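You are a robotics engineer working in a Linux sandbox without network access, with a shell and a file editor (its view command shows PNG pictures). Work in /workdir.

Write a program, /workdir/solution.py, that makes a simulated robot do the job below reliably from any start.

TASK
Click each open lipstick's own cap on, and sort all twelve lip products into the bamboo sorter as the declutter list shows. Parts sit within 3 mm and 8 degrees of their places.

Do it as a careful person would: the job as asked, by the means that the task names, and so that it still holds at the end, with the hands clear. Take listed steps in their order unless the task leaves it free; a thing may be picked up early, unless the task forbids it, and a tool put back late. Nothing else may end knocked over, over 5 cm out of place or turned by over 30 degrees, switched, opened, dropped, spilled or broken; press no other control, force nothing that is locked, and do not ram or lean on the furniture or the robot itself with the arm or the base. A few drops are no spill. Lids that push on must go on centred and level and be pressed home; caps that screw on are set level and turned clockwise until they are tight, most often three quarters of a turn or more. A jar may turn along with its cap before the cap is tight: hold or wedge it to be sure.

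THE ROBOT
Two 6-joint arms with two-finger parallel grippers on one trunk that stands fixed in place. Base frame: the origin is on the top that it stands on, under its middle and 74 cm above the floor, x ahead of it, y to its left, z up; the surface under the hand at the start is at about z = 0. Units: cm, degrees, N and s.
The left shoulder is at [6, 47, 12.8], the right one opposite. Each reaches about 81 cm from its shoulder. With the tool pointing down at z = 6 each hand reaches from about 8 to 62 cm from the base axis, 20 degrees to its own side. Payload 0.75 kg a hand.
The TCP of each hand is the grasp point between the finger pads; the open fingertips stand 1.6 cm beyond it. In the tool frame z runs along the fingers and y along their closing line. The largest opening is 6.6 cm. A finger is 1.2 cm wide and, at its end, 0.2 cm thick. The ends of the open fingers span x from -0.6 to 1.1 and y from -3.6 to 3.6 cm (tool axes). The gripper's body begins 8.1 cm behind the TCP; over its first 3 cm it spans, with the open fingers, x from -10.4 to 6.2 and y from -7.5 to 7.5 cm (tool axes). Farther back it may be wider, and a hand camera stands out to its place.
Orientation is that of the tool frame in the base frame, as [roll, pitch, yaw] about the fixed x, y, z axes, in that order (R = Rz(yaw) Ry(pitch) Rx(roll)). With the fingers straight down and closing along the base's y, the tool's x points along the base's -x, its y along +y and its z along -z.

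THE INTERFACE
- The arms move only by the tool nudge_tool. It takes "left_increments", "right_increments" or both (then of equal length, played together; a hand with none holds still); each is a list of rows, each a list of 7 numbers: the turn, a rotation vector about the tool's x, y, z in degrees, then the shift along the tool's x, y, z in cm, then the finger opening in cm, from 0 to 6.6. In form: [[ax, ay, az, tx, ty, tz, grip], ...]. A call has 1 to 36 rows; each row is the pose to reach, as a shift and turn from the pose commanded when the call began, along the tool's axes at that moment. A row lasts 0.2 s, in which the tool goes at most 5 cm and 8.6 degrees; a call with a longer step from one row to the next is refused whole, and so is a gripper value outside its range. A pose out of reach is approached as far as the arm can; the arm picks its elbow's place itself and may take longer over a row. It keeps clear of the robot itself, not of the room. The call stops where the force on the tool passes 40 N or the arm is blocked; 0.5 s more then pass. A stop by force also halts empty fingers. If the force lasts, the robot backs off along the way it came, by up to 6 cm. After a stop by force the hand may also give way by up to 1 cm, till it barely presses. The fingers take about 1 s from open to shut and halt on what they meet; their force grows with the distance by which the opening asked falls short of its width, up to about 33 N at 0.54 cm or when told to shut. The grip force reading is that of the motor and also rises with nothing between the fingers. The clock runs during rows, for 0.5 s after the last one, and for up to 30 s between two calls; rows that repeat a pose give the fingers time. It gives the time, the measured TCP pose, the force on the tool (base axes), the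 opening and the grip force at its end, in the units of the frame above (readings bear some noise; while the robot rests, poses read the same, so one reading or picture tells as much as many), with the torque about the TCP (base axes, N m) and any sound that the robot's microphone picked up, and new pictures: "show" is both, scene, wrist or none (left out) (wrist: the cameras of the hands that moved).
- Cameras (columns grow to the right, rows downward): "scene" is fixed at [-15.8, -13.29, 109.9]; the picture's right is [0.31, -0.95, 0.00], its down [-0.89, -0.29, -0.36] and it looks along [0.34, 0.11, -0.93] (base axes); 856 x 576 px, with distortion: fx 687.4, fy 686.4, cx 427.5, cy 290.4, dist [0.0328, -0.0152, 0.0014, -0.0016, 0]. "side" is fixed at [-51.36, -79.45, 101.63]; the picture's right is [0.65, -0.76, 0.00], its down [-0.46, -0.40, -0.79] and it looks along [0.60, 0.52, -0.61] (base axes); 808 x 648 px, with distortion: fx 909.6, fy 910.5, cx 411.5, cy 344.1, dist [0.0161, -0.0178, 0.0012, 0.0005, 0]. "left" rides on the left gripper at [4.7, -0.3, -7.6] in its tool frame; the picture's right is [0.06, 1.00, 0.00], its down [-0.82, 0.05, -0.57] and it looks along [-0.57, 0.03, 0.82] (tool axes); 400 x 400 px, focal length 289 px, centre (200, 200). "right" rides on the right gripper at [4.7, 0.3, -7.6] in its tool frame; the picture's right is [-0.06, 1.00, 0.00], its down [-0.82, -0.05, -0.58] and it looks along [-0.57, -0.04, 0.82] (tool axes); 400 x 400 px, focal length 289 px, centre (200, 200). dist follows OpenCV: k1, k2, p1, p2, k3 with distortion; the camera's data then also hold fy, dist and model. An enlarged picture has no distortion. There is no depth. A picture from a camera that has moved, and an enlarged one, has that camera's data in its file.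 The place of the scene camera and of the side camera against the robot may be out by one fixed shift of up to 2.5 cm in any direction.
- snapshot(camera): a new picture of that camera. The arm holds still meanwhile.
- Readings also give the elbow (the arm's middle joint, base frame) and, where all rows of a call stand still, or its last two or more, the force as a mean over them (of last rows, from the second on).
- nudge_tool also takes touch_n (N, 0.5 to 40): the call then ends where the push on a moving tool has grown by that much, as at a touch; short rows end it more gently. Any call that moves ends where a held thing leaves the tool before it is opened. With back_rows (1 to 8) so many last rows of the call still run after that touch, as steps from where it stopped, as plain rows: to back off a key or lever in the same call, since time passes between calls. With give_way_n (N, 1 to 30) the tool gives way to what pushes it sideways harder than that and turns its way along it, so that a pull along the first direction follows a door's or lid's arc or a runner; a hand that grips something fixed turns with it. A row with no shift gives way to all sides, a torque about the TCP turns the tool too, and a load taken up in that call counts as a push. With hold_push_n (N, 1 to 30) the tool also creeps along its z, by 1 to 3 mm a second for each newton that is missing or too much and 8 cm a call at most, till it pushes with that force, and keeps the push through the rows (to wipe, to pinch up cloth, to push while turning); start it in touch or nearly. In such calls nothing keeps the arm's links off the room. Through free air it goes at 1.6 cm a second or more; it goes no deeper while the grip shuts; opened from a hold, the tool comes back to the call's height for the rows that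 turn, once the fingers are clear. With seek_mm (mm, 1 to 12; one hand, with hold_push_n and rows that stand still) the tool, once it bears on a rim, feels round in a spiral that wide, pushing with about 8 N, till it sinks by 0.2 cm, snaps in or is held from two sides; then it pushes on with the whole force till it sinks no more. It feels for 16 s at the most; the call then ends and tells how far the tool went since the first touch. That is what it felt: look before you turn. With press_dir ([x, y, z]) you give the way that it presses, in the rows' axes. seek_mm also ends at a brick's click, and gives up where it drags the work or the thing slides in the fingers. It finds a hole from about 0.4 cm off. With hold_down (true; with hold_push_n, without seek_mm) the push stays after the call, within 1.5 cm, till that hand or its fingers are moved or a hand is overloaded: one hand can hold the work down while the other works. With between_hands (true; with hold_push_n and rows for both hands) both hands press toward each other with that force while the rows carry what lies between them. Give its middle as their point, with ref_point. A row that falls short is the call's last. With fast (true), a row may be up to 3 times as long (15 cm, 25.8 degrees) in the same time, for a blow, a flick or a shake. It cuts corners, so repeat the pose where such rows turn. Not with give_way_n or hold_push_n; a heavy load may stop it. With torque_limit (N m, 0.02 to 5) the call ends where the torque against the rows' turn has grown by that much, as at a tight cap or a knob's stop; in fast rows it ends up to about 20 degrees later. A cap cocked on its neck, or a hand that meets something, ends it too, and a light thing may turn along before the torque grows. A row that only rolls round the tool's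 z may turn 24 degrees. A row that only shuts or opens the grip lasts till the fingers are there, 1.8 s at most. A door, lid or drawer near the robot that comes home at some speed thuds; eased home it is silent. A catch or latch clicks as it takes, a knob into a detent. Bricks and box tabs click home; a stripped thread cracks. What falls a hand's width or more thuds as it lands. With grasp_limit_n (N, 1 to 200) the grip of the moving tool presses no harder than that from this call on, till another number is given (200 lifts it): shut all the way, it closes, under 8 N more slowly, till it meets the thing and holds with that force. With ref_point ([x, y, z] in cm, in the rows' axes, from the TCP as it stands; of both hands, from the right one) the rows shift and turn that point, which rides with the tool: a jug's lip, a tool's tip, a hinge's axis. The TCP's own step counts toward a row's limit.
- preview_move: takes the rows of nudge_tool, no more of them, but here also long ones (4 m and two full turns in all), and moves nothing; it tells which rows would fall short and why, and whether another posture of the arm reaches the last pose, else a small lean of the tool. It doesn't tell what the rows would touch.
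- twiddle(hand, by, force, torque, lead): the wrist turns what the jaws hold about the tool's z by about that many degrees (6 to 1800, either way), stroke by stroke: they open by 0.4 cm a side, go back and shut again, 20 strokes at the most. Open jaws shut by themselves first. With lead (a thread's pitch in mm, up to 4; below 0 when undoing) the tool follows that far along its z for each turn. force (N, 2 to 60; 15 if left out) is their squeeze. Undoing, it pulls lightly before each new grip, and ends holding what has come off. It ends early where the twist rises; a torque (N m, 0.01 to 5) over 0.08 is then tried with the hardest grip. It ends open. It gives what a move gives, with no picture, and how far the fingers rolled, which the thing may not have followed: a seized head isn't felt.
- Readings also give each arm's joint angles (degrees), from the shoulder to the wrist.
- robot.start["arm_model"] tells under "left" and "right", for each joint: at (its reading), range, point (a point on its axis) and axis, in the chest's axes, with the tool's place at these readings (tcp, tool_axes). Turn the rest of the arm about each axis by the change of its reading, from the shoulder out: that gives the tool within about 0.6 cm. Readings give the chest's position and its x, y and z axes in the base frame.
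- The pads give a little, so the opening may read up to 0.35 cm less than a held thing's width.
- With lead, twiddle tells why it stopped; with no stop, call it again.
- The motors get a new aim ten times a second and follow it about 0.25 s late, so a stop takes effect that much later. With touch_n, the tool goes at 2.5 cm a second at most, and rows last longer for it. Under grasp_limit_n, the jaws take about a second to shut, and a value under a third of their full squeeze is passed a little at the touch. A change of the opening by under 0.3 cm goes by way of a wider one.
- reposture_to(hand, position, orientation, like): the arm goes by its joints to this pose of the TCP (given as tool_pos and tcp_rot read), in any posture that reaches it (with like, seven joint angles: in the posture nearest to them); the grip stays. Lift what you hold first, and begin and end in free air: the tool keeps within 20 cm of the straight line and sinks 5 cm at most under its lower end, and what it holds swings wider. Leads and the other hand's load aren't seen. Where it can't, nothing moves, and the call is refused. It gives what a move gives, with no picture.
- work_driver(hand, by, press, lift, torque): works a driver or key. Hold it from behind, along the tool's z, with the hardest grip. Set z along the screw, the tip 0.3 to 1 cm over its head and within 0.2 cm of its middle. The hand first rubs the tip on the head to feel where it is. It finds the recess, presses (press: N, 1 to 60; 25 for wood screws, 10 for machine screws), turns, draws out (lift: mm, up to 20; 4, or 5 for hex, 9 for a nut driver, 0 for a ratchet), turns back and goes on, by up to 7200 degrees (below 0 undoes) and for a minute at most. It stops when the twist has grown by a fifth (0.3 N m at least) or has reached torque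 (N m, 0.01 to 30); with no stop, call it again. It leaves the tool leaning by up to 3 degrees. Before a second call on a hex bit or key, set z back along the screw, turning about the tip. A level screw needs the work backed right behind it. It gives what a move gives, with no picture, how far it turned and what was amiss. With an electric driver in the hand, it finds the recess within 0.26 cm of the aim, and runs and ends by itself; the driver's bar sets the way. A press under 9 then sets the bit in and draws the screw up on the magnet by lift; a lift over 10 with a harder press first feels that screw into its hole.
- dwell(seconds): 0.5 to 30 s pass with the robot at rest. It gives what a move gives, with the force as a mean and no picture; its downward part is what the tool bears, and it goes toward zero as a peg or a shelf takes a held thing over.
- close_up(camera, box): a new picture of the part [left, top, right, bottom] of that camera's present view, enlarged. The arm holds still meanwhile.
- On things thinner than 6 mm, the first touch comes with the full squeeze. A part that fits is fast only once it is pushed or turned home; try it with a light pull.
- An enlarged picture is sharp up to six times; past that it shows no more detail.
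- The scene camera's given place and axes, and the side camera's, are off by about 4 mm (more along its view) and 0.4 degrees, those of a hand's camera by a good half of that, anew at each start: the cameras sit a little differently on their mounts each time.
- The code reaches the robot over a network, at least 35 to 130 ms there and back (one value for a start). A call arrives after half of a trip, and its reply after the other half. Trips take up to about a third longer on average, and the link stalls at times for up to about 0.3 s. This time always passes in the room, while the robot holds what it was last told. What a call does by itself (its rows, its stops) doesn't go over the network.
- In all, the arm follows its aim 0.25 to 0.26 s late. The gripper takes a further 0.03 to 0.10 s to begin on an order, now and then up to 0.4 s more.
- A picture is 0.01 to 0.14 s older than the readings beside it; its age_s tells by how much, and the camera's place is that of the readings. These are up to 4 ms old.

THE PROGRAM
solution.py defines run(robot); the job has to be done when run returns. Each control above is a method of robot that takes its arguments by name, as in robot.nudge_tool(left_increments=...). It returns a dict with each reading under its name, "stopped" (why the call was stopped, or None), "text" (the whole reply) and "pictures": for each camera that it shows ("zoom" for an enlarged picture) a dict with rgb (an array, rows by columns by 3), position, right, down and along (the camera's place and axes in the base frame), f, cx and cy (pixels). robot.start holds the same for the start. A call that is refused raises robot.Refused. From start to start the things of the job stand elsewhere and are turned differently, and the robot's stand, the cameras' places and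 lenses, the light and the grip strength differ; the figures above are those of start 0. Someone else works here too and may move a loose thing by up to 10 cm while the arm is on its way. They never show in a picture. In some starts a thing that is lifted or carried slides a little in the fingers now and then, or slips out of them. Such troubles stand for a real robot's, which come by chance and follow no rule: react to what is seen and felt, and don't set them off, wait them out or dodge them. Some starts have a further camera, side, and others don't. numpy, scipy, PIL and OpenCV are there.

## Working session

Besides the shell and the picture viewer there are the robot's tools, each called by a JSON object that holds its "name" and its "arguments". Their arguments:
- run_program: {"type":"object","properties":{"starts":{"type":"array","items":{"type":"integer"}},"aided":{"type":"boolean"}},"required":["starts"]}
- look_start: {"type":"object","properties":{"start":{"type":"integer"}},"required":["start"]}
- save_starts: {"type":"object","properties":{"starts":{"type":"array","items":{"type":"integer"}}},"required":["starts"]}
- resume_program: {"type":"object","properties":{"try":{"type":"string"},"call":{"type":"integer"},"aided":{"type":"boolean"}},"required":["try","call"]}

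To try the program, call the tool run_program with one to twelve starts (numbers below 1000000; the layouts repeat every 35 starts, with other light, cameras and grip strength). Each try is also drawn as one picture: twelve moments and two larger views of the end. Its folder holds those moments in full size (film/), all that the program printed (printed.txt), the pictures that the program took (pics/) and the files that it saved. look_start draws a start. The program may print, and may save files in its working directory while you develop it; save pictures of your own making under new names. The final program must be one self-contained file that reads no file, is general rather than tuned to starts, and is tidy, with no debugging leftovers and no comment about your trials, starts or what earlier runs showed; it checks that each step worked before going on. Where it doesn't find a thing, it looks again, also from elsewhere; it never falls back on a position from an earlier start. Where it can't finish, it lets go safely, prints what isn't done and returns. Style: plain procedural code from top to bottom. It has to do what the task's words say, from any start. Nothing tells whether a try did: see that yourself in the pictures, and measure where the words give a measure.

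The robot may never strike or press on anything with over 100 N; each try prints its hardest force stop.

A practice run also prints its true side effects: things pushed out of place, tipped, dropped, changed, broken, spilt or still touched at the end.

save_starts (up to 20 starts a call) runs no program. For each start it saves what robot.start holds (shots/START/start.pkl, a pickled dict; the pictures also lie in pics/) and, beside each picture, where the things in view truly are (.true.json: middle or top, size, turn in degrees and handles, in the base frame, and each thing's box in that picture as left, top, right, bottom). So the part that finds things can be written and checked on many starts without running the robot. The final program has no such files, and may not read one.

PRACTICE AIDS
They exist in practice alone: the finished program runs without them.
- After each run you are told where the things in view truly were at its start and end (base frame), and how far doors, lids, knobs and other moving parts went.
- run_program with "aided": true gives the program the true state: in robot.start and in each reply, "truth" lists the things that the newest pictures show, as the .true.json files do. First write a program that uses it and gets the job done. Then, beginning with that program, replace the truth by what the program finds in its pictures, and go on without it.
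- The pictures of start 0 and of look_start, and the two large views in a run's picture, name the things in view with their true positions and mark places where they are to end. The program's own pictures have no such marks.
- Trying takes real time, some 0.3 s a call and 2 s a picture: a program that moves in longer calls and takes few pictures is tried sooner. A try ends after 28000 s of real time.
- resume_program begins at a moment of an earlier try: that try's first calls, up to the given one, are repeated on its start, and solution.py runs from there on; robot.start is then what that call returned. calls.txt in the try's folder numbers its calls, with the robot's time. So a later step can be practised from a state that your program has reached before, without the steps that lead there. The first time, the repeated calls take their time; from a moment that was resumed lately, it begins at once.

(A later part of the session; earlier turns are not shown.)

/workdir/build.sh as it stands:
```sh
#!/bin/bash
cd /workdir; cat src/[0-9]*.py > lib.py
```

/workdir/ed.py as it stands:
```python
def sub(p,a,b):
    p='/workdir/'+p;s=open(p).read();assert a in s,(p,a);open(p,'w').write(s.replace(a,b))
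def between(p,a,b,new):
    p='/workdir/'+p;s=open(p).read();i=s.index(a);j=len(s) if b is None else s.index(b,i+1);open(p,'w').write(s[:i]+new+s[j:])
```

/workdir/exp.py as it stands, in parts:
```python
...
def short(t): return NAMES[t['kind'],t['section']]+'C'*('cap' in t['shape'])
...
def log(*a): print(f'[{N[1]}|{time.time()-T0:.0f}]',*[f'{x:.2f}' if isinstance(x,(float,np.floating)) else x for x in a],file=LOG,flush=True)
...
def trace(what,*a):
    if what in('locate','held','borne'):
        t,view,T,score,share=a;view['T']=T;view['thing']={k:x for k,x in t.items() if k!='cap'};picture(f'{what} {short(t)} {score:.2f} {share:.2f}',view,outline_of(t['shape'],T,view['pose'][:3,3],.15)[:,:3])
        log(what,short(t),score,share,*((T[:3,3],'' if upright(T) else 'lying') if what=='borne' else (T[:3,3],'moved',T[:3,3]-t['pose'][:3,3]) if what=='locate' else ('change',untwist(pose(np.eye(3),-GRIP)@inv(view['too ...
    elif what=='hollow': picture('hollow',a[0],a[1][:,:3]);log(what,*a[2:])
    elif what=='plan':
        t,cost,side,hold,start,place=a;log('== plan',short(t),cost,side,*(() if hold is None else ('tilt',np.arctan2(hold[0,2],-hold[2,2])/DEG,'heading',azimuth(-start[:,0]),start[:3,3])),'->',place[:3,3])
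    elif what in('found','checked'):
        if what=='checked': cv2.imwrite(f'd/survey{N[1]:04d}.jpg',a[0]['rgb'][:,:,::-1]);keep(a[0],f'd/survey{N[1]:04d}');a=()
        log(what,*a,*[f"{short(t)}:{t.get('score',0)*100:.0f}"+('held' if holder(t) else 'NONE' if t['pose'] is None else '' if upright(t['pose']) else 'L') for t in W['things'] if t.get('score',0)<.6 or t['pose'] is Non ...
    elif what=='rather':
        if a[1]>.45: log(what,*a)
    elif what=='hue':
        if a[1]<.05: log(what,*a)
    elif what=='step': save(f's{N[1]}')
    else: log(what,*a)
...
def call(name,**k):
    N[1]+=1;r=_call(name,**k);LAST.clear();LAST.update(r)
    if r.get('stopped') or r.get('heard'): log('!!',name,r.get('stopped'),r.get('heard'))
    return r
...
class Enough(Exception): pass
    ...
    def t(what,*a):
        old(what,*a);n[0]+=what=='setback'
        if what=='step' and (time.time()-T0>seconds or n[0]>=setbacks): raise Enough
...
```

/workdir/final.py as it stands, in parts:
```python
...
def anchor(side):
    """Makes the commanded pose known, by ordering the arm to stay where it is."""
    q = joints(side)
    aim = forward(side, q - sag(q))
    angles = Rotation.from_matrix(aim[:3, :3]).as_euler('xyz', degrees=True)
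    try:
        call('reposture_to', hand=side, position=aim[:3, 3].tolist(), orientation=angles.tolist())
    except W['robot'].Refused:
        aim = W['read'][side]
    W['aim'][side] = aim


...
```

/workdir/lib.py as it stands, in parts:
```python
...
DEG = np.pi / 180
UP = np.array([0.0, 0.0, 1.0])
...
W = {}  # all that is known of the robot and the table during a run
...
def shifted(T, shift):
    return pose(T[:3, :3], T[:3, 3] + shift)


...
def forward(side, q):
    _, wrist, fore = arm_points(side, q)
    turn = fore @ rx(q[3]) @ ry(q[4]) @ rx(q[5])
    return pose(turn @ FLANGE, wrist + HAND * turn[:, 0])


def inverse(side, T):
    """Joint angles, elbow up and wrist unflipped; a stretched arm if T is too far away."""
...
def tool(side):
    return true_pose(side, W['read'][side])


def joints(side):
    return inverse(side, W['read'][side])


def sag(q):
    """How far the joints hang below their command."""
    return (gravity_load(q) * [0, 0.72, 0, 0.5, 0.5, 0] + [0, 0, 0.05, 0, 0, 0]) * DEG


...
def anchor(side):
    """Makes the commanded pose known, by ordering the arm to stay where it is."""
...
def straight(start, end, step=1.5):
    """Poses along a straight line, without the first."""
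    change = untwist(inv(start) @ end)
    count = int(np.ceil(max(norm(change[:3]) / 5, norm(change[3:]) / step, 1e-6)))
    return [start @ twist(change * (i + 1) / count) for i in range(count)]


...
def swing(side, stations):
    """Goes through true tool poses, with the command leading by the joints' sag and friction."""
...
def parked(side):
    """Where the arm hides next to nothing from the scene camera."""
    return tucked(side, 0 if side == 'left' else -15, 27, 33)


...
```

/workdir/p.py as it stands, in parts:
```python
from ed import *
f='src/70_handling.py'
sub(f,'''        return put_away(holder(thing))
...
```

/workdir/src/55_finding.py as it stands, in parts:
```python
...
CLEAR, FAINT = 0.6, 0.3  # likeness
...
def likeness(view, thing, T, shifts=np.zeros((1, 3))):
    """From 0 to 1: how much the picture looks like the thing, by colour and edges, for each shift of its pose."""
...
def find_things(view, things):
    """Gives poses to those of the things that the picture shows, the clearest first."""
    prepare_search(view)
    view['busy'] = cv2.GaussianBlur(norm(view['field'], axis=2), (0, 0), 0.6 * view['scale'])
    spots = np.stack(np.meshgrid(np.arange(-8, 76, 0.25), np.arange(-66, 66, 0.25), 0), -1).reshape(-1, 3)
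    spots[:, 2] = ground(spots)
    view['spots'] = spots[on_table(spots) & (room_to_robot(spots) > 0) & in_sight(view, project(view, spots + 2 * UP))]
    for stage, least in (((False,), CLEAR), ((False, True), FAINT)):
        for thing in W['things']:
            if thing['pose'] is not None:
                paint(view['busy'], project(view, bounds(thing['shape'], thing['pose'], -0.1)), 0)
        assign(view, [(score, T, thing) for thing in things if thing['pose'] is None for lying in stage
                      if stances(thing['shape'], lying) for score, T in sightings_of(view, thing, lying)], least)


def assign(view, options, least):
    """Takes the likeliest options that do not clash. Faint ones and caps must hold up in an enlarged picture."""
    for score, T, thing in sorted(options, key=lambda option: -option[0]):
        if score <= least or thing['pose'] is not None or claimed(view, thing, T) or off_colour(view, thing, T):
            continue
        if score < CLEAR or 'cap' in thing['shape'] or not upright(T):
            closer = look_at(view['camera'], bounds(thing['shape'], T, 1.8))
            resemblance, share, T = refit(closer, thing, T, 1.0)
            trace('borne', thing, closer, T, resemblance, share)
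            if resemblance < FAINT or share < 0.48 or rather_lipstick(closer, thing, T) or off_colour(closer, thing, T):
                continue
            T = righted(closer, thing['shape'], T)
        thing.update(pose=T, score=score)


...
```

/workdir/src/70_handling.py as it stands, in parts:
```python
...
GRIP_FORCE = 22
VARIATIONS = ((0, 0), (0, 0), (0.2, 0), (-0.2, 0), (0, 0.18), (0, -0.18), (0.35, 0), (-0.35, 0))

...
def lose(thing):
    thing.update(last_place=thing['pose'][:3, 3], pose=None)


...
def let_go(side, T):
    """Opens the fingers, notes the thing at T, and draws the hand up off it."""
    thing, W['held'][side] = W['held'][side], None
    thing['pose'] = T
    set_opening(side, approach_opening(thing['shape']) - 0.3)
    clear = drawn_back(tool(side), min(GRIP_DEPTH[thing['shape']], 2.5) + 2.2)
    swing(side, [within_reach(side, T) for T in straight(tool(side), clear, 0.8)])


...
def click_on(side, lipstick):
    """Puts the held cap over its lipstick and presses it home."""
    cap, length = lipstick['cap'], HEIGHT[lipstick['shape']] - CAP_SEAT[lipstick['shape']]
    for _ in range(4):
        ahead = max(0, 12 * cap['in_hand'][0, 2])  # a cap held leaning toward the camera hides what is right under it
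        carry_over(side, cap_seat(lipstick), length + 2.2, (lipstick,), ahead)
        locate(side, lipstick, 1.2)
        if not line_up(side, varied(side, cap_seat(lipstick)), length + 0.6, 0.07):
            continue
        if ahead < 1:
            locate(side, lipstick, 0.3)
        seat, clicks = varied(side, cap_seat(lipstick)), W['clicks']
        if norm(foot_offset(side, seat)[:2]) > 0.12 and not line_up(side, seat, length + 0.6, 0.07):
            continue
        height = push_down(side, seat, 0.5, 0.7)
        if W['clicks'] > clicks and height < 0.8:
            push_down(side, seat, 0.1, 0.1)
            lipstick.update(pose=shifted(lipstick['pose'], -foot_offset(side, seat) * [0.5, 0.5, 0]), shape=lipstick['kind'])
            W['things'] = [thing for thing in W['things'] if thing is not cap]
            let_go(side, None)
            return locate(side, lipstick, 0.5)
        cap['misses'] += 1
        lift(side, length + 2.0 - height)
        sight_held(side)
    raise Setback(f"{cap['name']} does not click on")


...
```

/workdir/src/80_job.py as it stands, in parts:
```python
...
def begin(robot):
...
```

```bash
cd /workdir && export OMP_NUM_THREADS=1 OPENBLAS_NUM_THREADS=1; python3 - <<'E'
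from ed import *
p='src/70_handling.py'
sub(p,"""        ahead = max(0, 12 * cap['in_hand'][0, 2])  # a cap held leaning toward the camera hides what is right under it
""","""        ahead = np.interp(-np.arcsin(cap['in_hand'][0, 2]) / DEG, *PEEK)
""")
sub(p,"VARIATIONS = (","PEEK = ((-24, -12, 0, 12, 22, 37), (3.8, 2.2, 0, 0, -0.5, -2.2))  # by the hand's tilt: how far ahead a cap leaves its lipstick in view\nVARIATIONS = (")
sub('src/55_finding.py',"thing.update(pose=T, score=score)","thing['pose'] = T")
sub('src/80_job.py',"""        if thing['pose'] is not None:
            thing['score'] = likeness(view, thing, thing['pose'], nearby).max()
            if thing['score'] < 0.8 * FAINT:
                lose(thing)
""","""        if thing['pose'] is not None and likeness(view, thing, thing['pose'], nearby).max() < 0.8 * FAINT:
            lose(thing)
""")
sub('exp.py',"""f"{short(t)}:{t.get('score',0)*100:.0f}"+(""","""f"{short(t)}:"+(""")
sub('exp.py',"if t.get('score',0)<.6 or t['pose'] is None","if t['pose'] is None")
sub('exp.py',"    if r.get('stopped') or r.get('heard')","    for key in r:\n        if 'out of reach' in key: log('!! short',r[key])\n    if r.get('stopped') or r.get('heard')")
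E
./build.sh; python3 mkfinal.py; cat > solution.py <<'E'
import sys; sys.path.insert(0,'/workdir')
from exp import *
def show(tag,side):
    print(tag,LAST.get('time_s'),'aim',inverse(side,W['aim'][side])/DEG,'read',joints(side)/DEG)
def go(tag,side,stations):
    try: swing(side,stations)
    except Setback as e: print('setback',e)
    show(tag,side)
def run(robot):
    begin(robot);s='right'
    anchor(s);show('anchor',s);go('park',s,[parked(s)])
    go('up',s,straight(tool(s),shifted(tool(s),12*UP)))
    go('park',s,[parked(s)])
    W['opening'][s]=4.8
    q=np.array([64.29,-20.88,136.61,-1.56,91.06,0.53])*DEG;go('a',s,[forward(s,q)])
    q2=np.array([62.94,-12.68,144.61,-1.92,74.88,-0.99])*DEG
    go('b',s,straight(tool(s),forward(s,q2)))
    go('a',s,[forward(s,q)])
    go('spin',s,[forward(s,np.array([20,0,90,30,80,150])*DEG)]);anchor(s);show('anchor',s)
    s='left';anchor(s);go('spin',s,[forward(s,np.array([-40,10,80,-40,60,-155])*DEG)]);anchor(s);show('anchor',s)
E
```

```text
undefined set() lines 2181 long 10
```

{"name": "run_program", "arguments": {"starts": [152]}}

```text
start 152: the program ran to its end; ended at 43 s after 15 calls; force stops 0; side effects: none; picture: runs/046_start152/film.png
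truly, at the start (base frame, cm): slim wine lipstick middle [35.6, 28.4, 4.8], turned -90.0 degrees; slim sand lipstick middle [35.6, 37.6, 4.8], turned -90.0 degrees; slim tangerine lipstick middle [30.4, 33.0, 4.8], turned -90.0 degrees; toffee lipstick middle [30.1, 47.3, 3.4], turned -18.0 degrees; magenta lipstick middle [16.8, 1.4, 3.4], turned -100.0 degrees; grape lipstick middle [17.7, 15.0, 3.4], turned 155.0 degrees; lemon balm pot middle [10.9, -35.6, 1.2], turned -157.0 degrees; blueberry balm pot middle [36.3, -30.0, 1.6], turned -11.0 degrees; lime balm pot middle [5.5, -17.8, 1.2], turned -76.0 degrees; square aqua gloss middle [10.9, 0.1, 0.9], turned -94.0 degrees; square ruby gloss middle [36.8, -53.0, 0.9], turned 166.0 degrees; square amber gloss middle [52.5, -32.9, 0.9], turned 110.0 degrees; slim wine lipstick cap middle [21.1, 32.2, 2.1], turned -137.0 degrees; slim sand lipstick cap middle [32.3, 20.1, 2.1], turned -76.0 degrees; slim tangerine lipstick cap middle [16.9, 25.3, 2.1], turned -159.0 degrees; toffee lipstick cap middle [41.6, 43.3, 1.9], turned -137.0 degrees
truly, at the end (base frame, cm): slim wine lipstick middle [35.6, 28.4, 4.8], turned -90.0 degrees; slim sand lipstick middle [35.6, 37.6, 4.8], turned -90.0 degrees; slim tangerine lipstick middle [30.4, 33.0, 4.8], turned -90.0 degrees; toffee lipstick middle [30.1, 47.3, 3.4], turned -18.0 degrees; magenta lipstick middle [16.8, 1.4, 3.4], turned -100.0 degrees; grape lipstick middle [17.7, 15.0, 3.4], turned 155.0 degrees; lemon balm pot middle [6.8, -29.3, 1.2], turned -158.0 degrees; blueberry balm pot middle [36.3, -30.0, 1.6], turned -11.0 degrees; lime balm pot middle [5.5, -17.8, 1.2], turned -76.0 degrees; square aqua gloss middle [10.9, 0.1, 0.9], turned -94.0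 degrees; square ruby gloss middle [36.8, -53.0, 0.9], turned 166.0 degrees; square amber gloss middle [52.5, -32.9, 0.9], turned 110.0 degrees; slim wine lipstick cap middle [21.1, 32.2, 2.1], turned -137.0 degrees; slim sand lipstick cap middle [32.3, 20.1, 2.1], turned -76.0 degrees; slim tangerine lipstick cap middle [16.9, 25.3, 2.1], turned -159.0 degrees; toffee lipstick cap middle [41.6, 43.3, 1.9], turned -137.0 degrees
anchor 0.8 aim [ 63.94  40.31  28.     0.   111.41  63.74] read [ 63.97  41.26  28.48  -0.09 111.34  63.74]
park 7.0 aim [-15.17 -14.72  85.61   0.2  108.44  -0.3 ] read [-14.56 -13.85  85.9   -0.   108.55  -0.06]
up 10.3 aim [-14.87  -6.79  61.76   0.12 125.59  -0.3 ] read [-14.84  -6.38  62.09   0.12 125.5   -0.17]
park 12.3 aim [-15.17 -14.72  85.61  -0.2  108.44   0.3 ] read [-15.19 -13.65  85.67   0.11 108.58   0.05]
a 18.5 aim [ 64.46 -21.4  137.01  -1.77  90.99   0.83] read [ 64.64 -20.86 137.02  -1.82  91.27   0.88]
b 20.4 aim [ 63.95 -18.4  140.35  -1.85  85.8    0.27] read [ 63.94 -18.17 140.43  -1.84  85.55   0.26]
a 21.4 aim [ 64.46 -21.4  136.11  -1.37  91.59   0.83] read [ 64.15 -20.86 136.87  -1.56  91.31   0.63]
spin 32.0 aim [ 19.83   0.01  89.5   30.45  79.62 150.3 ] read [ 19.85   0.19  90.3   30.18  79.79 150.09]
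anchor 32.8 aim [ 19.85  -0.37  90.25  30.43  79.72 150.09] read [ 19.87   0.19  90.29  30.18  79.78 150.1 ]
spin 38.7 aim [ -40.17    9.98   79.5   -40.48   59.51 -155.3 ] read [ -40.14   10.36   80.23  -39.89   59.76 -155.22]
anchor 43.0 aim [ -40.14    9.66   80.18  -40.16   59.57 -155.22] read [ -40.24   11.42   80.37  -40.34   59.26 -155.22]
```

```bash
cd /workdir && cat runs/046_start152/printed.txt runs/046_start152/calls.txt runs/046_start152/log.txt
```

```text
anchor 0.8 aim [ 63.94  40.31  28.     0.   111.41  63.74] read [ 63.97  41.26  28.48  -0.09 111.34  63.74]
park 7.0 aim [-15.17 -14.72  85.61   0.2  108.44  -0.3 ] read [-14.56 -13.85  85.9   -0.   108.55  -0.06]
up 10.3 aim [-14.87  -6.79  61.76   0.12 125.59  -0.3 ] read [-14.84  -6.38  62.09   0.12 125.5   -0.17]
park 12.3 aim [-15.17 -14.72  85.61  -0.2  108.44   0.3 ] read [-15.19 -13.65  85.67   0.11 108.58   0.05]
a 18.5 aim [ 64.46 -21.4  137.01  -1.77  90.99   0.83] read [ 64.64 -20.86 137.02  -1.82  91.27   0.88]
b 20.4 aim [ 63.95 -18.4  140.35  -1.85  85.8    0.27] read [ 63.94 -18.17 140.43  -1.84  85.55   0.26]
a 21.4 aim [ 64.46 -21.4  136.11  -1.37  91.59   0.83] read [ 64.15 -20.86 136.87  -1.56  91.31   0.63]
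spin 32.0 aim [ 19.83   0.01  89.5   30.45  79.62 150.3 ] read [ 19.85   0.19  90.3   30.18  79.79 150.09]
anchor 32.8 aim [ 19.85  -0.37  90.25  30.43  79.72 150.09] read [ 19.87   0.19  90.29  30.18  79.78 150.1 ]
spin 38.7 aim [ -40.17    9.98   79.5   -40.48   59.51 -155.3 ] read [ -40.14   10.36   80.23  -39.89   59.76 -155.22]
anchor 43.0 aim [ -40.14    9.66   80.18  -40.16   59.57 -155.22] read [ -40.24   11.42   80.37  -40.34   59.26 -155.22]
1 0.8 s reposture_to
2 7.0 s nudge_tool
3 9.6 s nudge_tool
4 10.3 s reposture_to
5 12.3 s nudge_tool
6 18.5 s nudge_tool
7 19.7 s nudge_tool
8 20.4 s reposture_to
9 21.4 s nudge_tool
10 29.2 s nudge_tool
11 32.0 s nudge_tool
12 32.8 s reposture_to
13 33.5 s reposture_to
14 38.7 s nudge_tool
15 43.0 s reposture_to
[3|9] !! short row 10 (row 10: joint 5 at its end (1 is at the shoulder); short by 0.4 cm and 0.0 degrees)
[7|20] !! short row 3 (row 3: the arm would meet the robot's body; short by 1.6 cm and 0.0 degrees)
```

```bash
cd /workdir && for f in runs/0[2-4]*/calls.txt; do awk -v f=$f '{ if ($4=="reposture_to") { d=$2-p; n++; if (d>1.2 && $1>1) print f,$1,d }; p=$2 } END {}' $f; done | head -30; cat runs/0[2-4]*/calls.txt | grep -c reposture
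```

```text
runs/026_start0/calls.txt 395 1.3
runs/026_start0/calls.txt 398 1.3
runs/026_start0/calls.txt 435 1.3
runs/027_start1/calls.txt 351 1.3
runs/027_start1/calls.txt 385 1.3
runs/027_start5/calls.txt 701 1.3
runs/027_start5/calls.txt 704 1.2
runs/027_start6/calls.txt 501 1.3
runs/036_start59/calls.txt 452 1.2
runs/036_start59/calls.txt 502 1.4
runs/036_start69/calls.txt 359 1.3
runs/036_start80/calls.txt 750 1.4
runs/036_start80/calls.txt 782 1.4
runs/036_start80/calls.txt 835 1.3
runs/039_start114/calls.txt 50 2.4
runs/039_start114/calls.txt 52 1.7
runs/040_start148/calls.txt 293 1.4
runs/040_start148/calls.txt 730 1.6
runs/040_start148/calls.txt 751 1.4
runs/040_start148/calls.txt 773 1.4
runs/040_start148/calls.txt 824 1.3
runs/040_start166/calls.txt 264 1.3
runs/040_start166/calls.txt 610 1.4
runs/040_start166/calls.txt 644 1.2
runs/040_start173/calls.txt 732 1.3
runs/043_start149/calls.txt 581 1.2
runs/043_start149/calls.txt 672 1.4
runs/043_start149/calls.txt 788 1.5
runs/043_start150/calls.txt 468 1.3
runs/043_start150/calls.txt 898 1.2
319
```

```bash
cd /workdir && cat > solution.py <<'E'
import sys; sys.path.insert(0,'/workdir')
from exp import *
def anc(side,like,drop=1):
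    q = joints(side);t=LAST['time_s']
    aim = forward(side, q - drop*sag(q))
    angles = Rotation.from_matrix(aim[:3, :3]).as_euler('xyz', degrees=True)
    k={'like':np.insert(q/DEG,2,0).tolist()} if like else {}
    try: r=call('reposture_to', hand=side, position=aim[:3, 3].tolist(), orientation=angles.tolist(),**k)
    except W['robot'].Refused as e: print('refused',e);return
    W['aim'][side]=aim
    print('  like',like,round(r['time_s']-t,1),r[side+'_joint angles'],{k:v for k,v in r.items() if k not in('pictures','text','time_s','stopped') and not k.startswith(('left_','right_','chest'))})
def run(robot):
    begin(robot);s='left';anchor(s)
    for q in ([-40,10,80,-40,60,-155],[-40,10,80,-40,60,-120],[-40,10,80,-80,60,-100],[-20,10,80,0,60,155],[-20,10,80,60,40,100],[-20,5,85,0,100,-160],[-20,10,75,90,70,30]):
        swing(s,[forward(s,np.array(q)*DEG)]);print(q,forward(s,np.array(q)*DEG)[:3,3])
        anc(s,0);anc(s,1);anc(s,0)
E
```

```text
(no output)
```

{"name": "run_program", "arguments": {"starts": [152]}}

```text
start 152: the program crashed; ended at 19 s after 11 calls; force stops 0; side effects: none; picture: runs/047_start152/film.png
truly, at the start (base frame, cm): slim wine lipstick middle [35.6, 28.4, 4.8], turned -90.0 degrees; slim sand lipstick middle [35.6, 37.6, 4.8], turned -90.0 degrees; slim tangerine lipstick middle [30.4, 33.0, 4.8], turned -90.0 degrees; toffee lipstick middle [30.1, 47.3, 3.4], turned -18.0 degrees; magenta lipstick middle [16.8, 1.4, 3.4], turned -100.0 degrees; grape lipstick middle [17.7, 15.0, 3.4], turned 155.0 degrees; lemon balm pot middle [10.9, -35.6, 1.2], turned -157.0 degrees; blueberry balm pot middle [36.3, -30.0, 1.6], turned -11.0 degrees; lime balm pot middle [5.5, -17.8, 1.2], turned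 -76.0 degrees; square aqua gloss middle [10.9, 0.1, 0.9], turned -94.0 degrees; square ruby gloss middle [36.8, -53.0, 0.9], turned 166.0 degrees; square amber gloss middle [52.5, -32.9, 0.9], turned 110.0 degrees; slim wine lipstick cap middle [21.1, 32.2, 2.1], turned -137.0 degrees; slim sand lipstick cap middle [32.3, 20.1, 2.1], turned -76.0 degrees; slim tangerine lipstick cap middle [16.9, 25.3, 2.1], turned -159.0 degrees; toffee lipstick cap middle [41.6, 43.3, 1.9], turned -137.0 degrees
truly, at the end (base frame, cm): slim wine lipstick middle [35.6, 28.4, 4.8], turned -90.0 degrees; slim sand lipstick middle [35.6, 37.6, 4.8], turned -90.0 degrees; slim tangerine lipstick middle [30.4, 33.0, 4.8], turned -90.0 degrees; toffee lipstick middle [30.1, 47.3, 3.4], turned -18.0 degrees; magenta lipstick middle [16.8, 1.4, 3.4], turned -100.0 degrees; grape lipstick middle [17.7, 15.0, 3.4], turned 155.0 degrees; lemon balm pot middle [10.9, -35.6, 1.2], turned -157.0 degrees; blueberry balm pot middle [36.3, -30.0, 1.6], turned -11.0 degrees; lime balm pot middle [5.5, -17.8, 1.2], turned -76.0 degrees; square aqua gloss middle [10.9, 0.1, 0.9], turned -94.0 degrees; square ruby gloss middle [36.8, -53.0, 0.9], turned 166.0 degrees; square amber gloss middle [52.5, -32.9, 0.9], turned 110.0 degrees; slim wine lipstick cap middle [21.1, 32.2, 2.1], turned -137.0 degrees; slim sand lipstick cap middle [32.3, 20.1, 2.1], turned -76.0 degrees; slim tangerine lipstick cap middle [16.9, 25.3, 2.1], turned -159.0 degrees; toffee lipstick cap middle [41.6, 43.3, 1.9], turned -137.0 degrees
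[-40, 10, 80, -40, 60, -155] [38.    5.61 28.03]
  like 0 0.8 [40.1, 10.5, 0.0, 80.7, 40.2, 59.3, 154.9] {}
  like 1 4.4 [39.9, 10.0, 0.0, 81.3, -139.7, -58.9, -24.8] {}
  like 0 0.8 [39.9, 10.0, 0.0, 81.4, -139.6, -59.0, -25.0] {}
[-40, 10, 80, -40, 60, -120] [38.    5.61 28.03]
  like 0 0.7 [40.1, 10.0, 0.0, 80.4, -139.8, -59.9, -59.9] {}
  like 1 0.8 [40.1, 10.0, 0.0, 80.4, -139.8, -59.9, -59.9] {}
  like 0 0.8 [40.1, 10.0, 0.0, 80.5, -139.8, -59.9, -59.9] {}
Traceback (most recent call last):
  File "solution.py", line 15, in run
    swing(s,[forward(s,np.array(q)*DEG)]);print(q,forward(s,np.array(q)*DEG)[:3,3])
    ~~~~~^^^^^^^^^^^^^^^^^^^^^^^^^^^^^^^^
  File "/workdir/lib.py", line 261, in swing
    return play(side, aims)
  File "/workdir/exp.py", line 54, in play
    try: return _play(side,aims,**k)
                ~~~~~^^^^^^^^^^^^^^^
  File "/workdir/lib.py", line 214, in play
    raise Setback(f'the {side} arm did not follow')
lib.Setback: the left arm did not follow
```

```bash
cd /workdir && cut -c1-220 runs/047_start152/printed.txt
```

```text
[-40, 10, 80, -40, 60, -155] [38.    5.61 28.03]
  like 0 0.8 [40.1, 10.5, 0.0, 80.7, 40.2, 59.3, 154.9] {}
  like 1 4.4 [39.9, 10.0, 0.0, 81.3, -139.7, -58.9, -24.8] {}
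  like 0 0.8 [39.9, 10.0, 0.0, 81.4, -139.6, -59.0, -25.0] {}
[-40, 10, 80, -40, 60, -120] [38.    5.61 28.03]
  like 0 0.7 [40.1, 10.0, 0.0, 80.4, -139.8, -59.9, -59.9] {}
  like 1 0.8 [40.1, 10.0, 0.0, 80.4, -139.8, -59.9, -59.9] {}
  like 0 0.8 [40.1, 10.0, 0.0, 80.5, -139.8, -59.9, -59.9] {}
Traceback (most recent call last):
  File "solution.py", line 15, in run
    swing(s,[forward(s,np.array(q)*DEG)]);print(q,forward(s,np.array(q)*DEG)[:3,3])
    ~~~~~^^^^^^^^^^^^^^^^^^^^^^^^^^^^^^^^
  File "/workdir/lib.py", line 261, in swing
    return play(side, aims)
  File "/workdir/exp.py", line 54, in play
    try: return _play(side,aims,**k)
                ~~~~~^^^^^^^^^^^^^^^
  File "/workdir/lib.py", line 214, in play
    raise Setback(f'the {side} arm did not follow')
lib.Setback: the left arm did not follow
```

```bash
cd /workdir && export OMP_NUM_THREADS=1 OPENBLAS_NUM_THREADS=1; python3 - <<'E'
from ed import *
sub('src/20_motion.py',"orientation=angles.tolist(),\n             like=np.insert(q / DEG, 2, 0).tolist())","orientation=angles.tolist())")
E
python3 mkfinal.py; cp final.py solution.py; cp final.py v_a.py.bak; grep -n "open(\|pickle\|import " solution.py; awk 'length>130' solution.py | cut -c1-160
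```

```text
undefined set() lines 2180 long 10
7:import functools
8:import itertools
10:import cv2
11:import numpy as np
12:from scipy.optimize import least_squares
13:from scipy.spatial.transform import Rotation
    return np.min([norm(points[:, :2], axis=1) - 6] + [norm(points[:, :2] - SHOULDER[side][:2], axis=1) - 10.5 for side in SIDES], 0)
    fits = [fit_thing(view, shape, start, 0.15) for start in [T] + [start for _, start in sorted(starts, key=lambda item: -item[0])[:3]]]
    if not (abs(waist) < 120 and -95 < shoulder < 64 and 8 < elbow < 170 and abs(roll) < 105 and 20 < pitch < 121 and abs(spin) < 165):
            more, start = best_pose(side, grasps(shape, thing['pose'], hold), approach_opening(shape), (thing,), 3, best[0] - cost)
    return cheapest(best, best_stopover(thing, lying_places(thing), lambda turned: plan_aside(turned)[0], best[0] - STOPOVER_COST))
PEEK = ((-24, -12, 0, 12, 22, 37), (3.8, 2.2, 0, 0, -0.5, -2.2))  # by the hand's tilt: how far ahead a cap leaves its lipstick in view
        in_hand = in_hand @ pose(np.eye(3), GLOSS * UP) @ pose(rx(np.arctan(in_hand[1, 2] / in_hand[1, 1])), 0) @ pose(np.eye(3), -GLOSS * UP)
    x, share, count, _ = fit_edges(view, lambda x: drawn(view, placed(start @ twist(x), outline)), [0.1, 0.1, 0.5, 0.3, 0.3, 0.05],
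    lowest = min(casing(thing['shape'], T, 0)[:, 2].min(), carry(tool(side), hand_points(round(W['width'][side], 1)))[:, 2].min() - depth)
    W.update(robot=robot, read={}, width={}, things=[], clicks=0, table_colours={}, permitted={}, opening=dict.fromkeys(SIDES, OPEN),
```

{"name": "run_program", "arguments": {"starts": [2100,2102,2113,2117]}}

```text
start 2100: the program ran to its end; ended at 1006 s after 610 calls; force stops 0; side effects: none; picture: runs/048_start2100/film.png
truly, at the start (base frame, cm): slim wine lipstick middle [35.6, 28.4, 4.8], turned -90.0 degrees; slim sand lipstick middle [35.6, 37.6, 4.8], turned -90.0 degrees; slim tangerine lipstick middle [30.4, 33.0, 4.8], turned -90.0 degrees; toffee lipstick middle [17.7, 10.8, 3.4], turned 48.0 degrees; magenta lipstick middle [13.7, 2.3, 3.4], turned -98.0 degrees; grape lipstick middle [52.8, 23.8, 3.4], turned -66.0 degrees; lemon balm pot middle [47.5, -47.5, 1.2], turned -102.0 degrees; blueberry balm pot middle [36.7, -41.9, 1.6], turned -96.0 degrees; lime balm pot middle [18.4, -27.7, 1.2], turned 84.0 degrees; square aqua gloss middle [32.2, -28.2, 1.3], turned 148.0 degrees; square ruby gloss middle [43.3, -34.8, 0.9], turned -92.0 degrees; square amber gloss middle [16.5, -18.1, 0.9], turned -110.0 degrees; slim wine lipstick cap middle [31.2, 41.8, 2.1], turned -115.0 degrees; slim sand lipstick cap middle [20.9, 25.2, 2.1], turned -24.0 degrees; slim tangerine lipstick cap middle [41.6, 9.5, 2.1], turned -146.0 degrees; toffee lipstick cap middle [14.8, 19.7, 1.9], turned -140.0 degrees
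truly, at the end (base frame, cm): slim wine lipstick middle [35.0, 14.0, 4.9], turned -110.0 degrees; slim sand lipstick middle [35.1, 1.2, 4.9], turned -132.0 degrees; slim tangerine lipstick middle [35.0, -11.6, 4.9], turned -97.0 degrees; toffee lipstick middle [35.0, 8.0, 4.2], turned 65.0 degrees; magenta lipstick middle [35.0, -4.8, 4.2], turned -129.0 degrees; grape lipstick middle [35.0, -17.6, 4.2], turned -72.0 degrees; lemon balm pot middle [30.1, 11.0, 3.3], turned -72.0 degrees; blueberry balm pot middle [30.1, -1.8, 3.3], turned -54.0 degrees; lime balm pot middle [30.0, -14.5, 3.3], turned 101.0 degrees; square aqua gloss middle [25.6, 11.1, 3.2], turned -90.0 degrees; square ruby gloss middle [25.6, -1.8, 3.2], turned -90.0 degrees; square amber gloss middle [25.6, -14.5, 3.2], turned -90.0 degrees; slim wine lipstick cap middle [35.0, 14.0, 7.5], turned -111.0 degrees; slim sand lipstick cap middle [35.1, 1.2, 7.5], turned -67.0 degrees; slim tangerine lipstick cap middle [35.0, -11.6, 7.5], turned -116.0 degrees; toffee lipstick cap middle [35.0, 8.0, 6.2], turned -122.0 degrees
All six caps are on and all twelve products are in the sorter.

start 2102: the program ran to its end; ended at 924 s after 659 calls; force stops 0; side effects: none; picture: runs/048_start2102/film.png
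truly, at the start (base frame, cm): slim wine lipstick middle [40.6, 33.4, 4.8], turned -90.0 degrees; slim sand lipstick middle [40.6, 42.6, 4.8], turned -90.0 degrees; slim tangerine lipstick middle [35.4, 38.0, 4.8], turned -90.0 degrees; toffee lipstick middle [48.5, 41.7, 3.4], turned -170.0 degrees; magenta lipstick middle [23.7, 48.8, 3.4], turned 30.0 degrees; grape lipstick middle [53.2, 26.6, 3.4], turned -18.0 degrees; lemon balm pot middle [21.0, -30.8, 1.2], turned -162.0 degrees; blueberry balm pot middle [21.7, -39.4, 1.2], turned -177.0 degrees; lime balm pot middle [26.9, -46.5, 1.2], turned -170.0 degrees; square aqua gloss middle [52.9, -45.9, 0.9], turned 167.0 degrees; square ruby gloss middle [22.9, -18.3, 0.9], turned 81.0 degrees; square amber gloss middle [51.7, -32.2, 0.9], turned -89.0 degrees; slim wine lipstick cap middle [26.0, 37.8, 2.1], turned 129.0 degrees; slim sand lipstick cap middle [25.3, 26.3, 2.1], turned -170.0 degrees; slim tangerine lipstick cap middle [30.7, 47.7, 2.1], turned 43.0 degrees; toffee lipstick cap middle [20.1, 4.6, 1.9], turned -29.0 degrees
truly, at the end (base frame, cm): slim wine lipstick middle [40.0, 19.0, 4.9], turned -107.0 degrees; slim sand lipstick middle [40.0, 6.3, 4.9], turned -132.0 degrees; slim tangerine lipstick middle [40.1, -6.6, 4.9], turned -132.0 degrees; toffee lipstick middle [40.0, 13.0, 4.2], turned 159.0 degrees; magenta lipstick middle [40.0, 0.2, 4.2], turned -72.0 degrees; grape lipstick middle [40.0, -12.6, 4.2], turned -70.0 degrees; lemon balm pot middle [35.0, 15.9, 3.3], turned -96.0 degrees; blueberry balm pot middle [35.0, 3.2, 3.3], turned 121.0 degrees; lime balm pot middle [35.1, -9.5, 3.3], turned -140.0 degrees; square aqua gloss middle [30.7, 16.0, 3.2], turned -90.0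 degrees; square ruby gloss middle [30.6, 3.2, 3.2], turned 90.0 degrees; square amber gloss middle [30.6, -9.5, 3.2], turned -90.0 degrees; slim wine lipstick cap middle [40.0, 19.0, 7.5], turned 99.0 degrees; slim sand lipstick cap middle [40.0, 6.3, 7.5], turned 173.0 degrees; slim tangerine lipstick cap middle [40.1, -6.6, 7.5], turned -24.0 degrees; toffee lipstick cap middle [40.0, 13.0, 6.2], turned 0.0 degrees
Setback: the GIVE AWAY wide lipstick's cap is not where it was
All six caps are on and all twelve products are in the sorter.

start 2113: the program ran to its end; ended at 1033 s after 708 calls; force stops 1, the hardest at 40 N; side effects: none; picture: runs/048_start2113/film.png
truly, at the start (base frame, cm): slim wine lipstick middle [35.6, 28.4, 4.8], turned -90.0 degrees; slim sand lipstick middle [35.6, 37.6, 4.8], turned -90.0 degrees; slim tangerine lipstick middle [30.4, 33.0, 4.8], turned -90.0 degrees; toffee lipstick middle [47.4, 39.1, 3.4], turned -21.0 degrees; magenta lipstick middle [50.2, 24.2, 3.4], turned 21.0 degrees; grape lipstick middle [41.1, 21.2, 3.4], turned -134.0 degrees; lemon balm pot middle [28.7, -49.7, 1.2], turned 2.0 degrees; blueberry balm pot middle [50.4, -39.8, 1.2], turned 2.0 degrees; lime balm pot middle [42.3, -39.7, 1.2], turned -28.0 degrees; square aqua gloss middle [14.5, -9.4, 0.9], turned 61.0 degrees; square ruby gloss middle [36.9, -36.8, 1.3], turned -88.0 degrees; square amber gloss middle [26.0, -35.3, 1.3], turned 136.0 degrees; slim wine lipstick cap middle [21.3, 26.2, 2.1], turned -179.0 degrees; slim sand lipstick cap middle [16.4, 37.1, 2.1], turned 156.0 degrees; slim tangerine lipstick cap middle [21.8, 32.4, 2.1], turned -105.0 degrees; toffee lipstick cap middle [18.5, 32.6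, 1.9], turned 23.0 degrees
truly, at the end (base frame, cm): slim wine lipstick middle [35.1, 14.0, 4.9], turned -108.0 degrees; slim sand lipstick middle [35.1, 1.2, 4.9], turned -132.0 degrees; slim tangerine lipstick middle [35.0, -11.5, 4.9], turned -94.0 degrees; toffee lipstick middle [35.1, 8.0, 4.2], turned -63.0 degrees; magenta lipstick middle [35.1, -4.8, 4.2], turned -10.0 degrees; grape lipstick middle [35.1, -17.6, 4.2], turned 158.0 degrees; lemon balm pot middle [30.2, 11.1, 3.3], turned 56.0 degrees; blueberry balm pot middle [30.1, -1.7, 3.3], turned 56.0 degrees; lime balm pot middle [30.1, -14.6, 3.3], turned 2.0 degrees; square aqua gloss middle [25.5, 11.1, 3.2], turned 90.0 degrees; square ruby gloss middle [25.5, -1.7, 3.2], turned -90.0 degrees; square amber gloss middle [25.7, -14.4, 3.2], turned 90.0 degrees; slim wine lipstick cap middle [35.1, 14.0, 7.5], turned 126.0 degrees; slim sand lipstick cap middle [35.1, 1.2, 7.5], turned -91.0 degrees; slim tangerine lipstick cap middle [35.0, -11.6, 7.5], turned -14.0 degrees; toffee lipstick cap middle [35.1, 8.0, 6.2], turned 148.0 degrees
Setback: stopped in row 1 (left hand): the force on the tool passed its limit at 40 N (the readings are from after the stop); the commanded pose is now the measured one
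All six caps are on and all twelve products are in the sorter.

start 2117: the program ran to its end; ended at 986 s after 649 calls; force stops 0; side effects: none; picture: runs/048_start2117/film.png
truly, at the start (base frame, cm): slim wine lipstick middle [40.6, 33.4, 4.8], turned -90.0 degrees; slim sand lipstick middle [40.6, 42.6, 4.8], turned -90.0 degrees; slim tangerine lipstick middle [35.4, 38.0, 4.8], turned -90.0 degrees; toffee lipstick middle [16.8, 15.5, 3.4], turned 62.0 degrees; magenta lipstick middle [17.1, 23.1, 3.4], turned -178.0 degrees; grape lipstick middle [21.6, 12.6, 3.4], turned 162.0 degrees; lemon balm pot middle [40.7, -29.8, 1.6], turned -101.0 degrees; blueberry balm pot middle [32.6, -44.8, 1.2], turned 124.0 degrees; lime balm pot middle [37.0, -23.6, 1.6], turned 123.0 degrees; square aqua gloss middle [21.8, -41.1, 0.9], turned 127.0 degrees; square ruby gloss middle [59.9, -29.9, 0.9], turned 105.0 degrees; square amber gloss middle [8.1, -9.6, 0.9], turned -116.0 degrees; slim wine lipstick cap middle [24.0, 27.6, 2.1], turned 160.0 degrees; slim sand lipstick cap middle [46.4, 39.2, 2.1], turned -131.0 degrees; slim tangerine lipstick cap middle [44.8, 32.0, 2.1], turned 60.0 degrees; toffee lipstick cap middle [47.0, 22.9, 1.9], turned -153.0 degrees
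truly, at the end (base frame, cm): slim wine lipstick middle [40.1, 19.0, 4.9], turned -109.0 degrees; slim sand lipstick middle [40.1, 6.2, 4.9], turned -132.0 degrees; slim tangerine lipstick middle [40.0, -6.6, 4.9], turned -133.0 degrees; toffee lipstick middle [40.0, 13.0, 4.2], turned 93.0 degrees; magenta lipstick middle [40.0, 0.2, 4.2], turned -158.0 degrees; grape lipstick middle [40.0, -12.5, 4.2], turned 131.0 degrees; lemon balm pot middle [35.2, 15.9, 3.3], turned -22.0 degrees; blueberry balm pot middle [35.1, 3.3, 3.3], turned 166.0 degrees; lime balm pot middle [35.1, -9.5, 3.3], turned 69.0 degrees; square aqua gloss middle [30.6, 15.9, 3.2], turned -90.0 degrees; square ruby gloss middle [30.6, 3.3, 3.2], turned -90.0 degrees; square amber gloss middle [30.6, -9.5, 3.2], turned -90.0 degrees; slim wine lipstick cap middle [40.1, 19.0, 7.5], turned 165.0 degrees; slim sand lipstick cap middle [40.1, 6.2, 7.5], turned -173.0 degrees; slim tangerine lipstick cap middle [40.0, -6.6, 7.5], turned 5.0 degrees; toffee lipstick cap middle [40.0, 13.0, 6.2], turned -134.0 degrees
All six caps are on and all twelve products are in the sorter.
```

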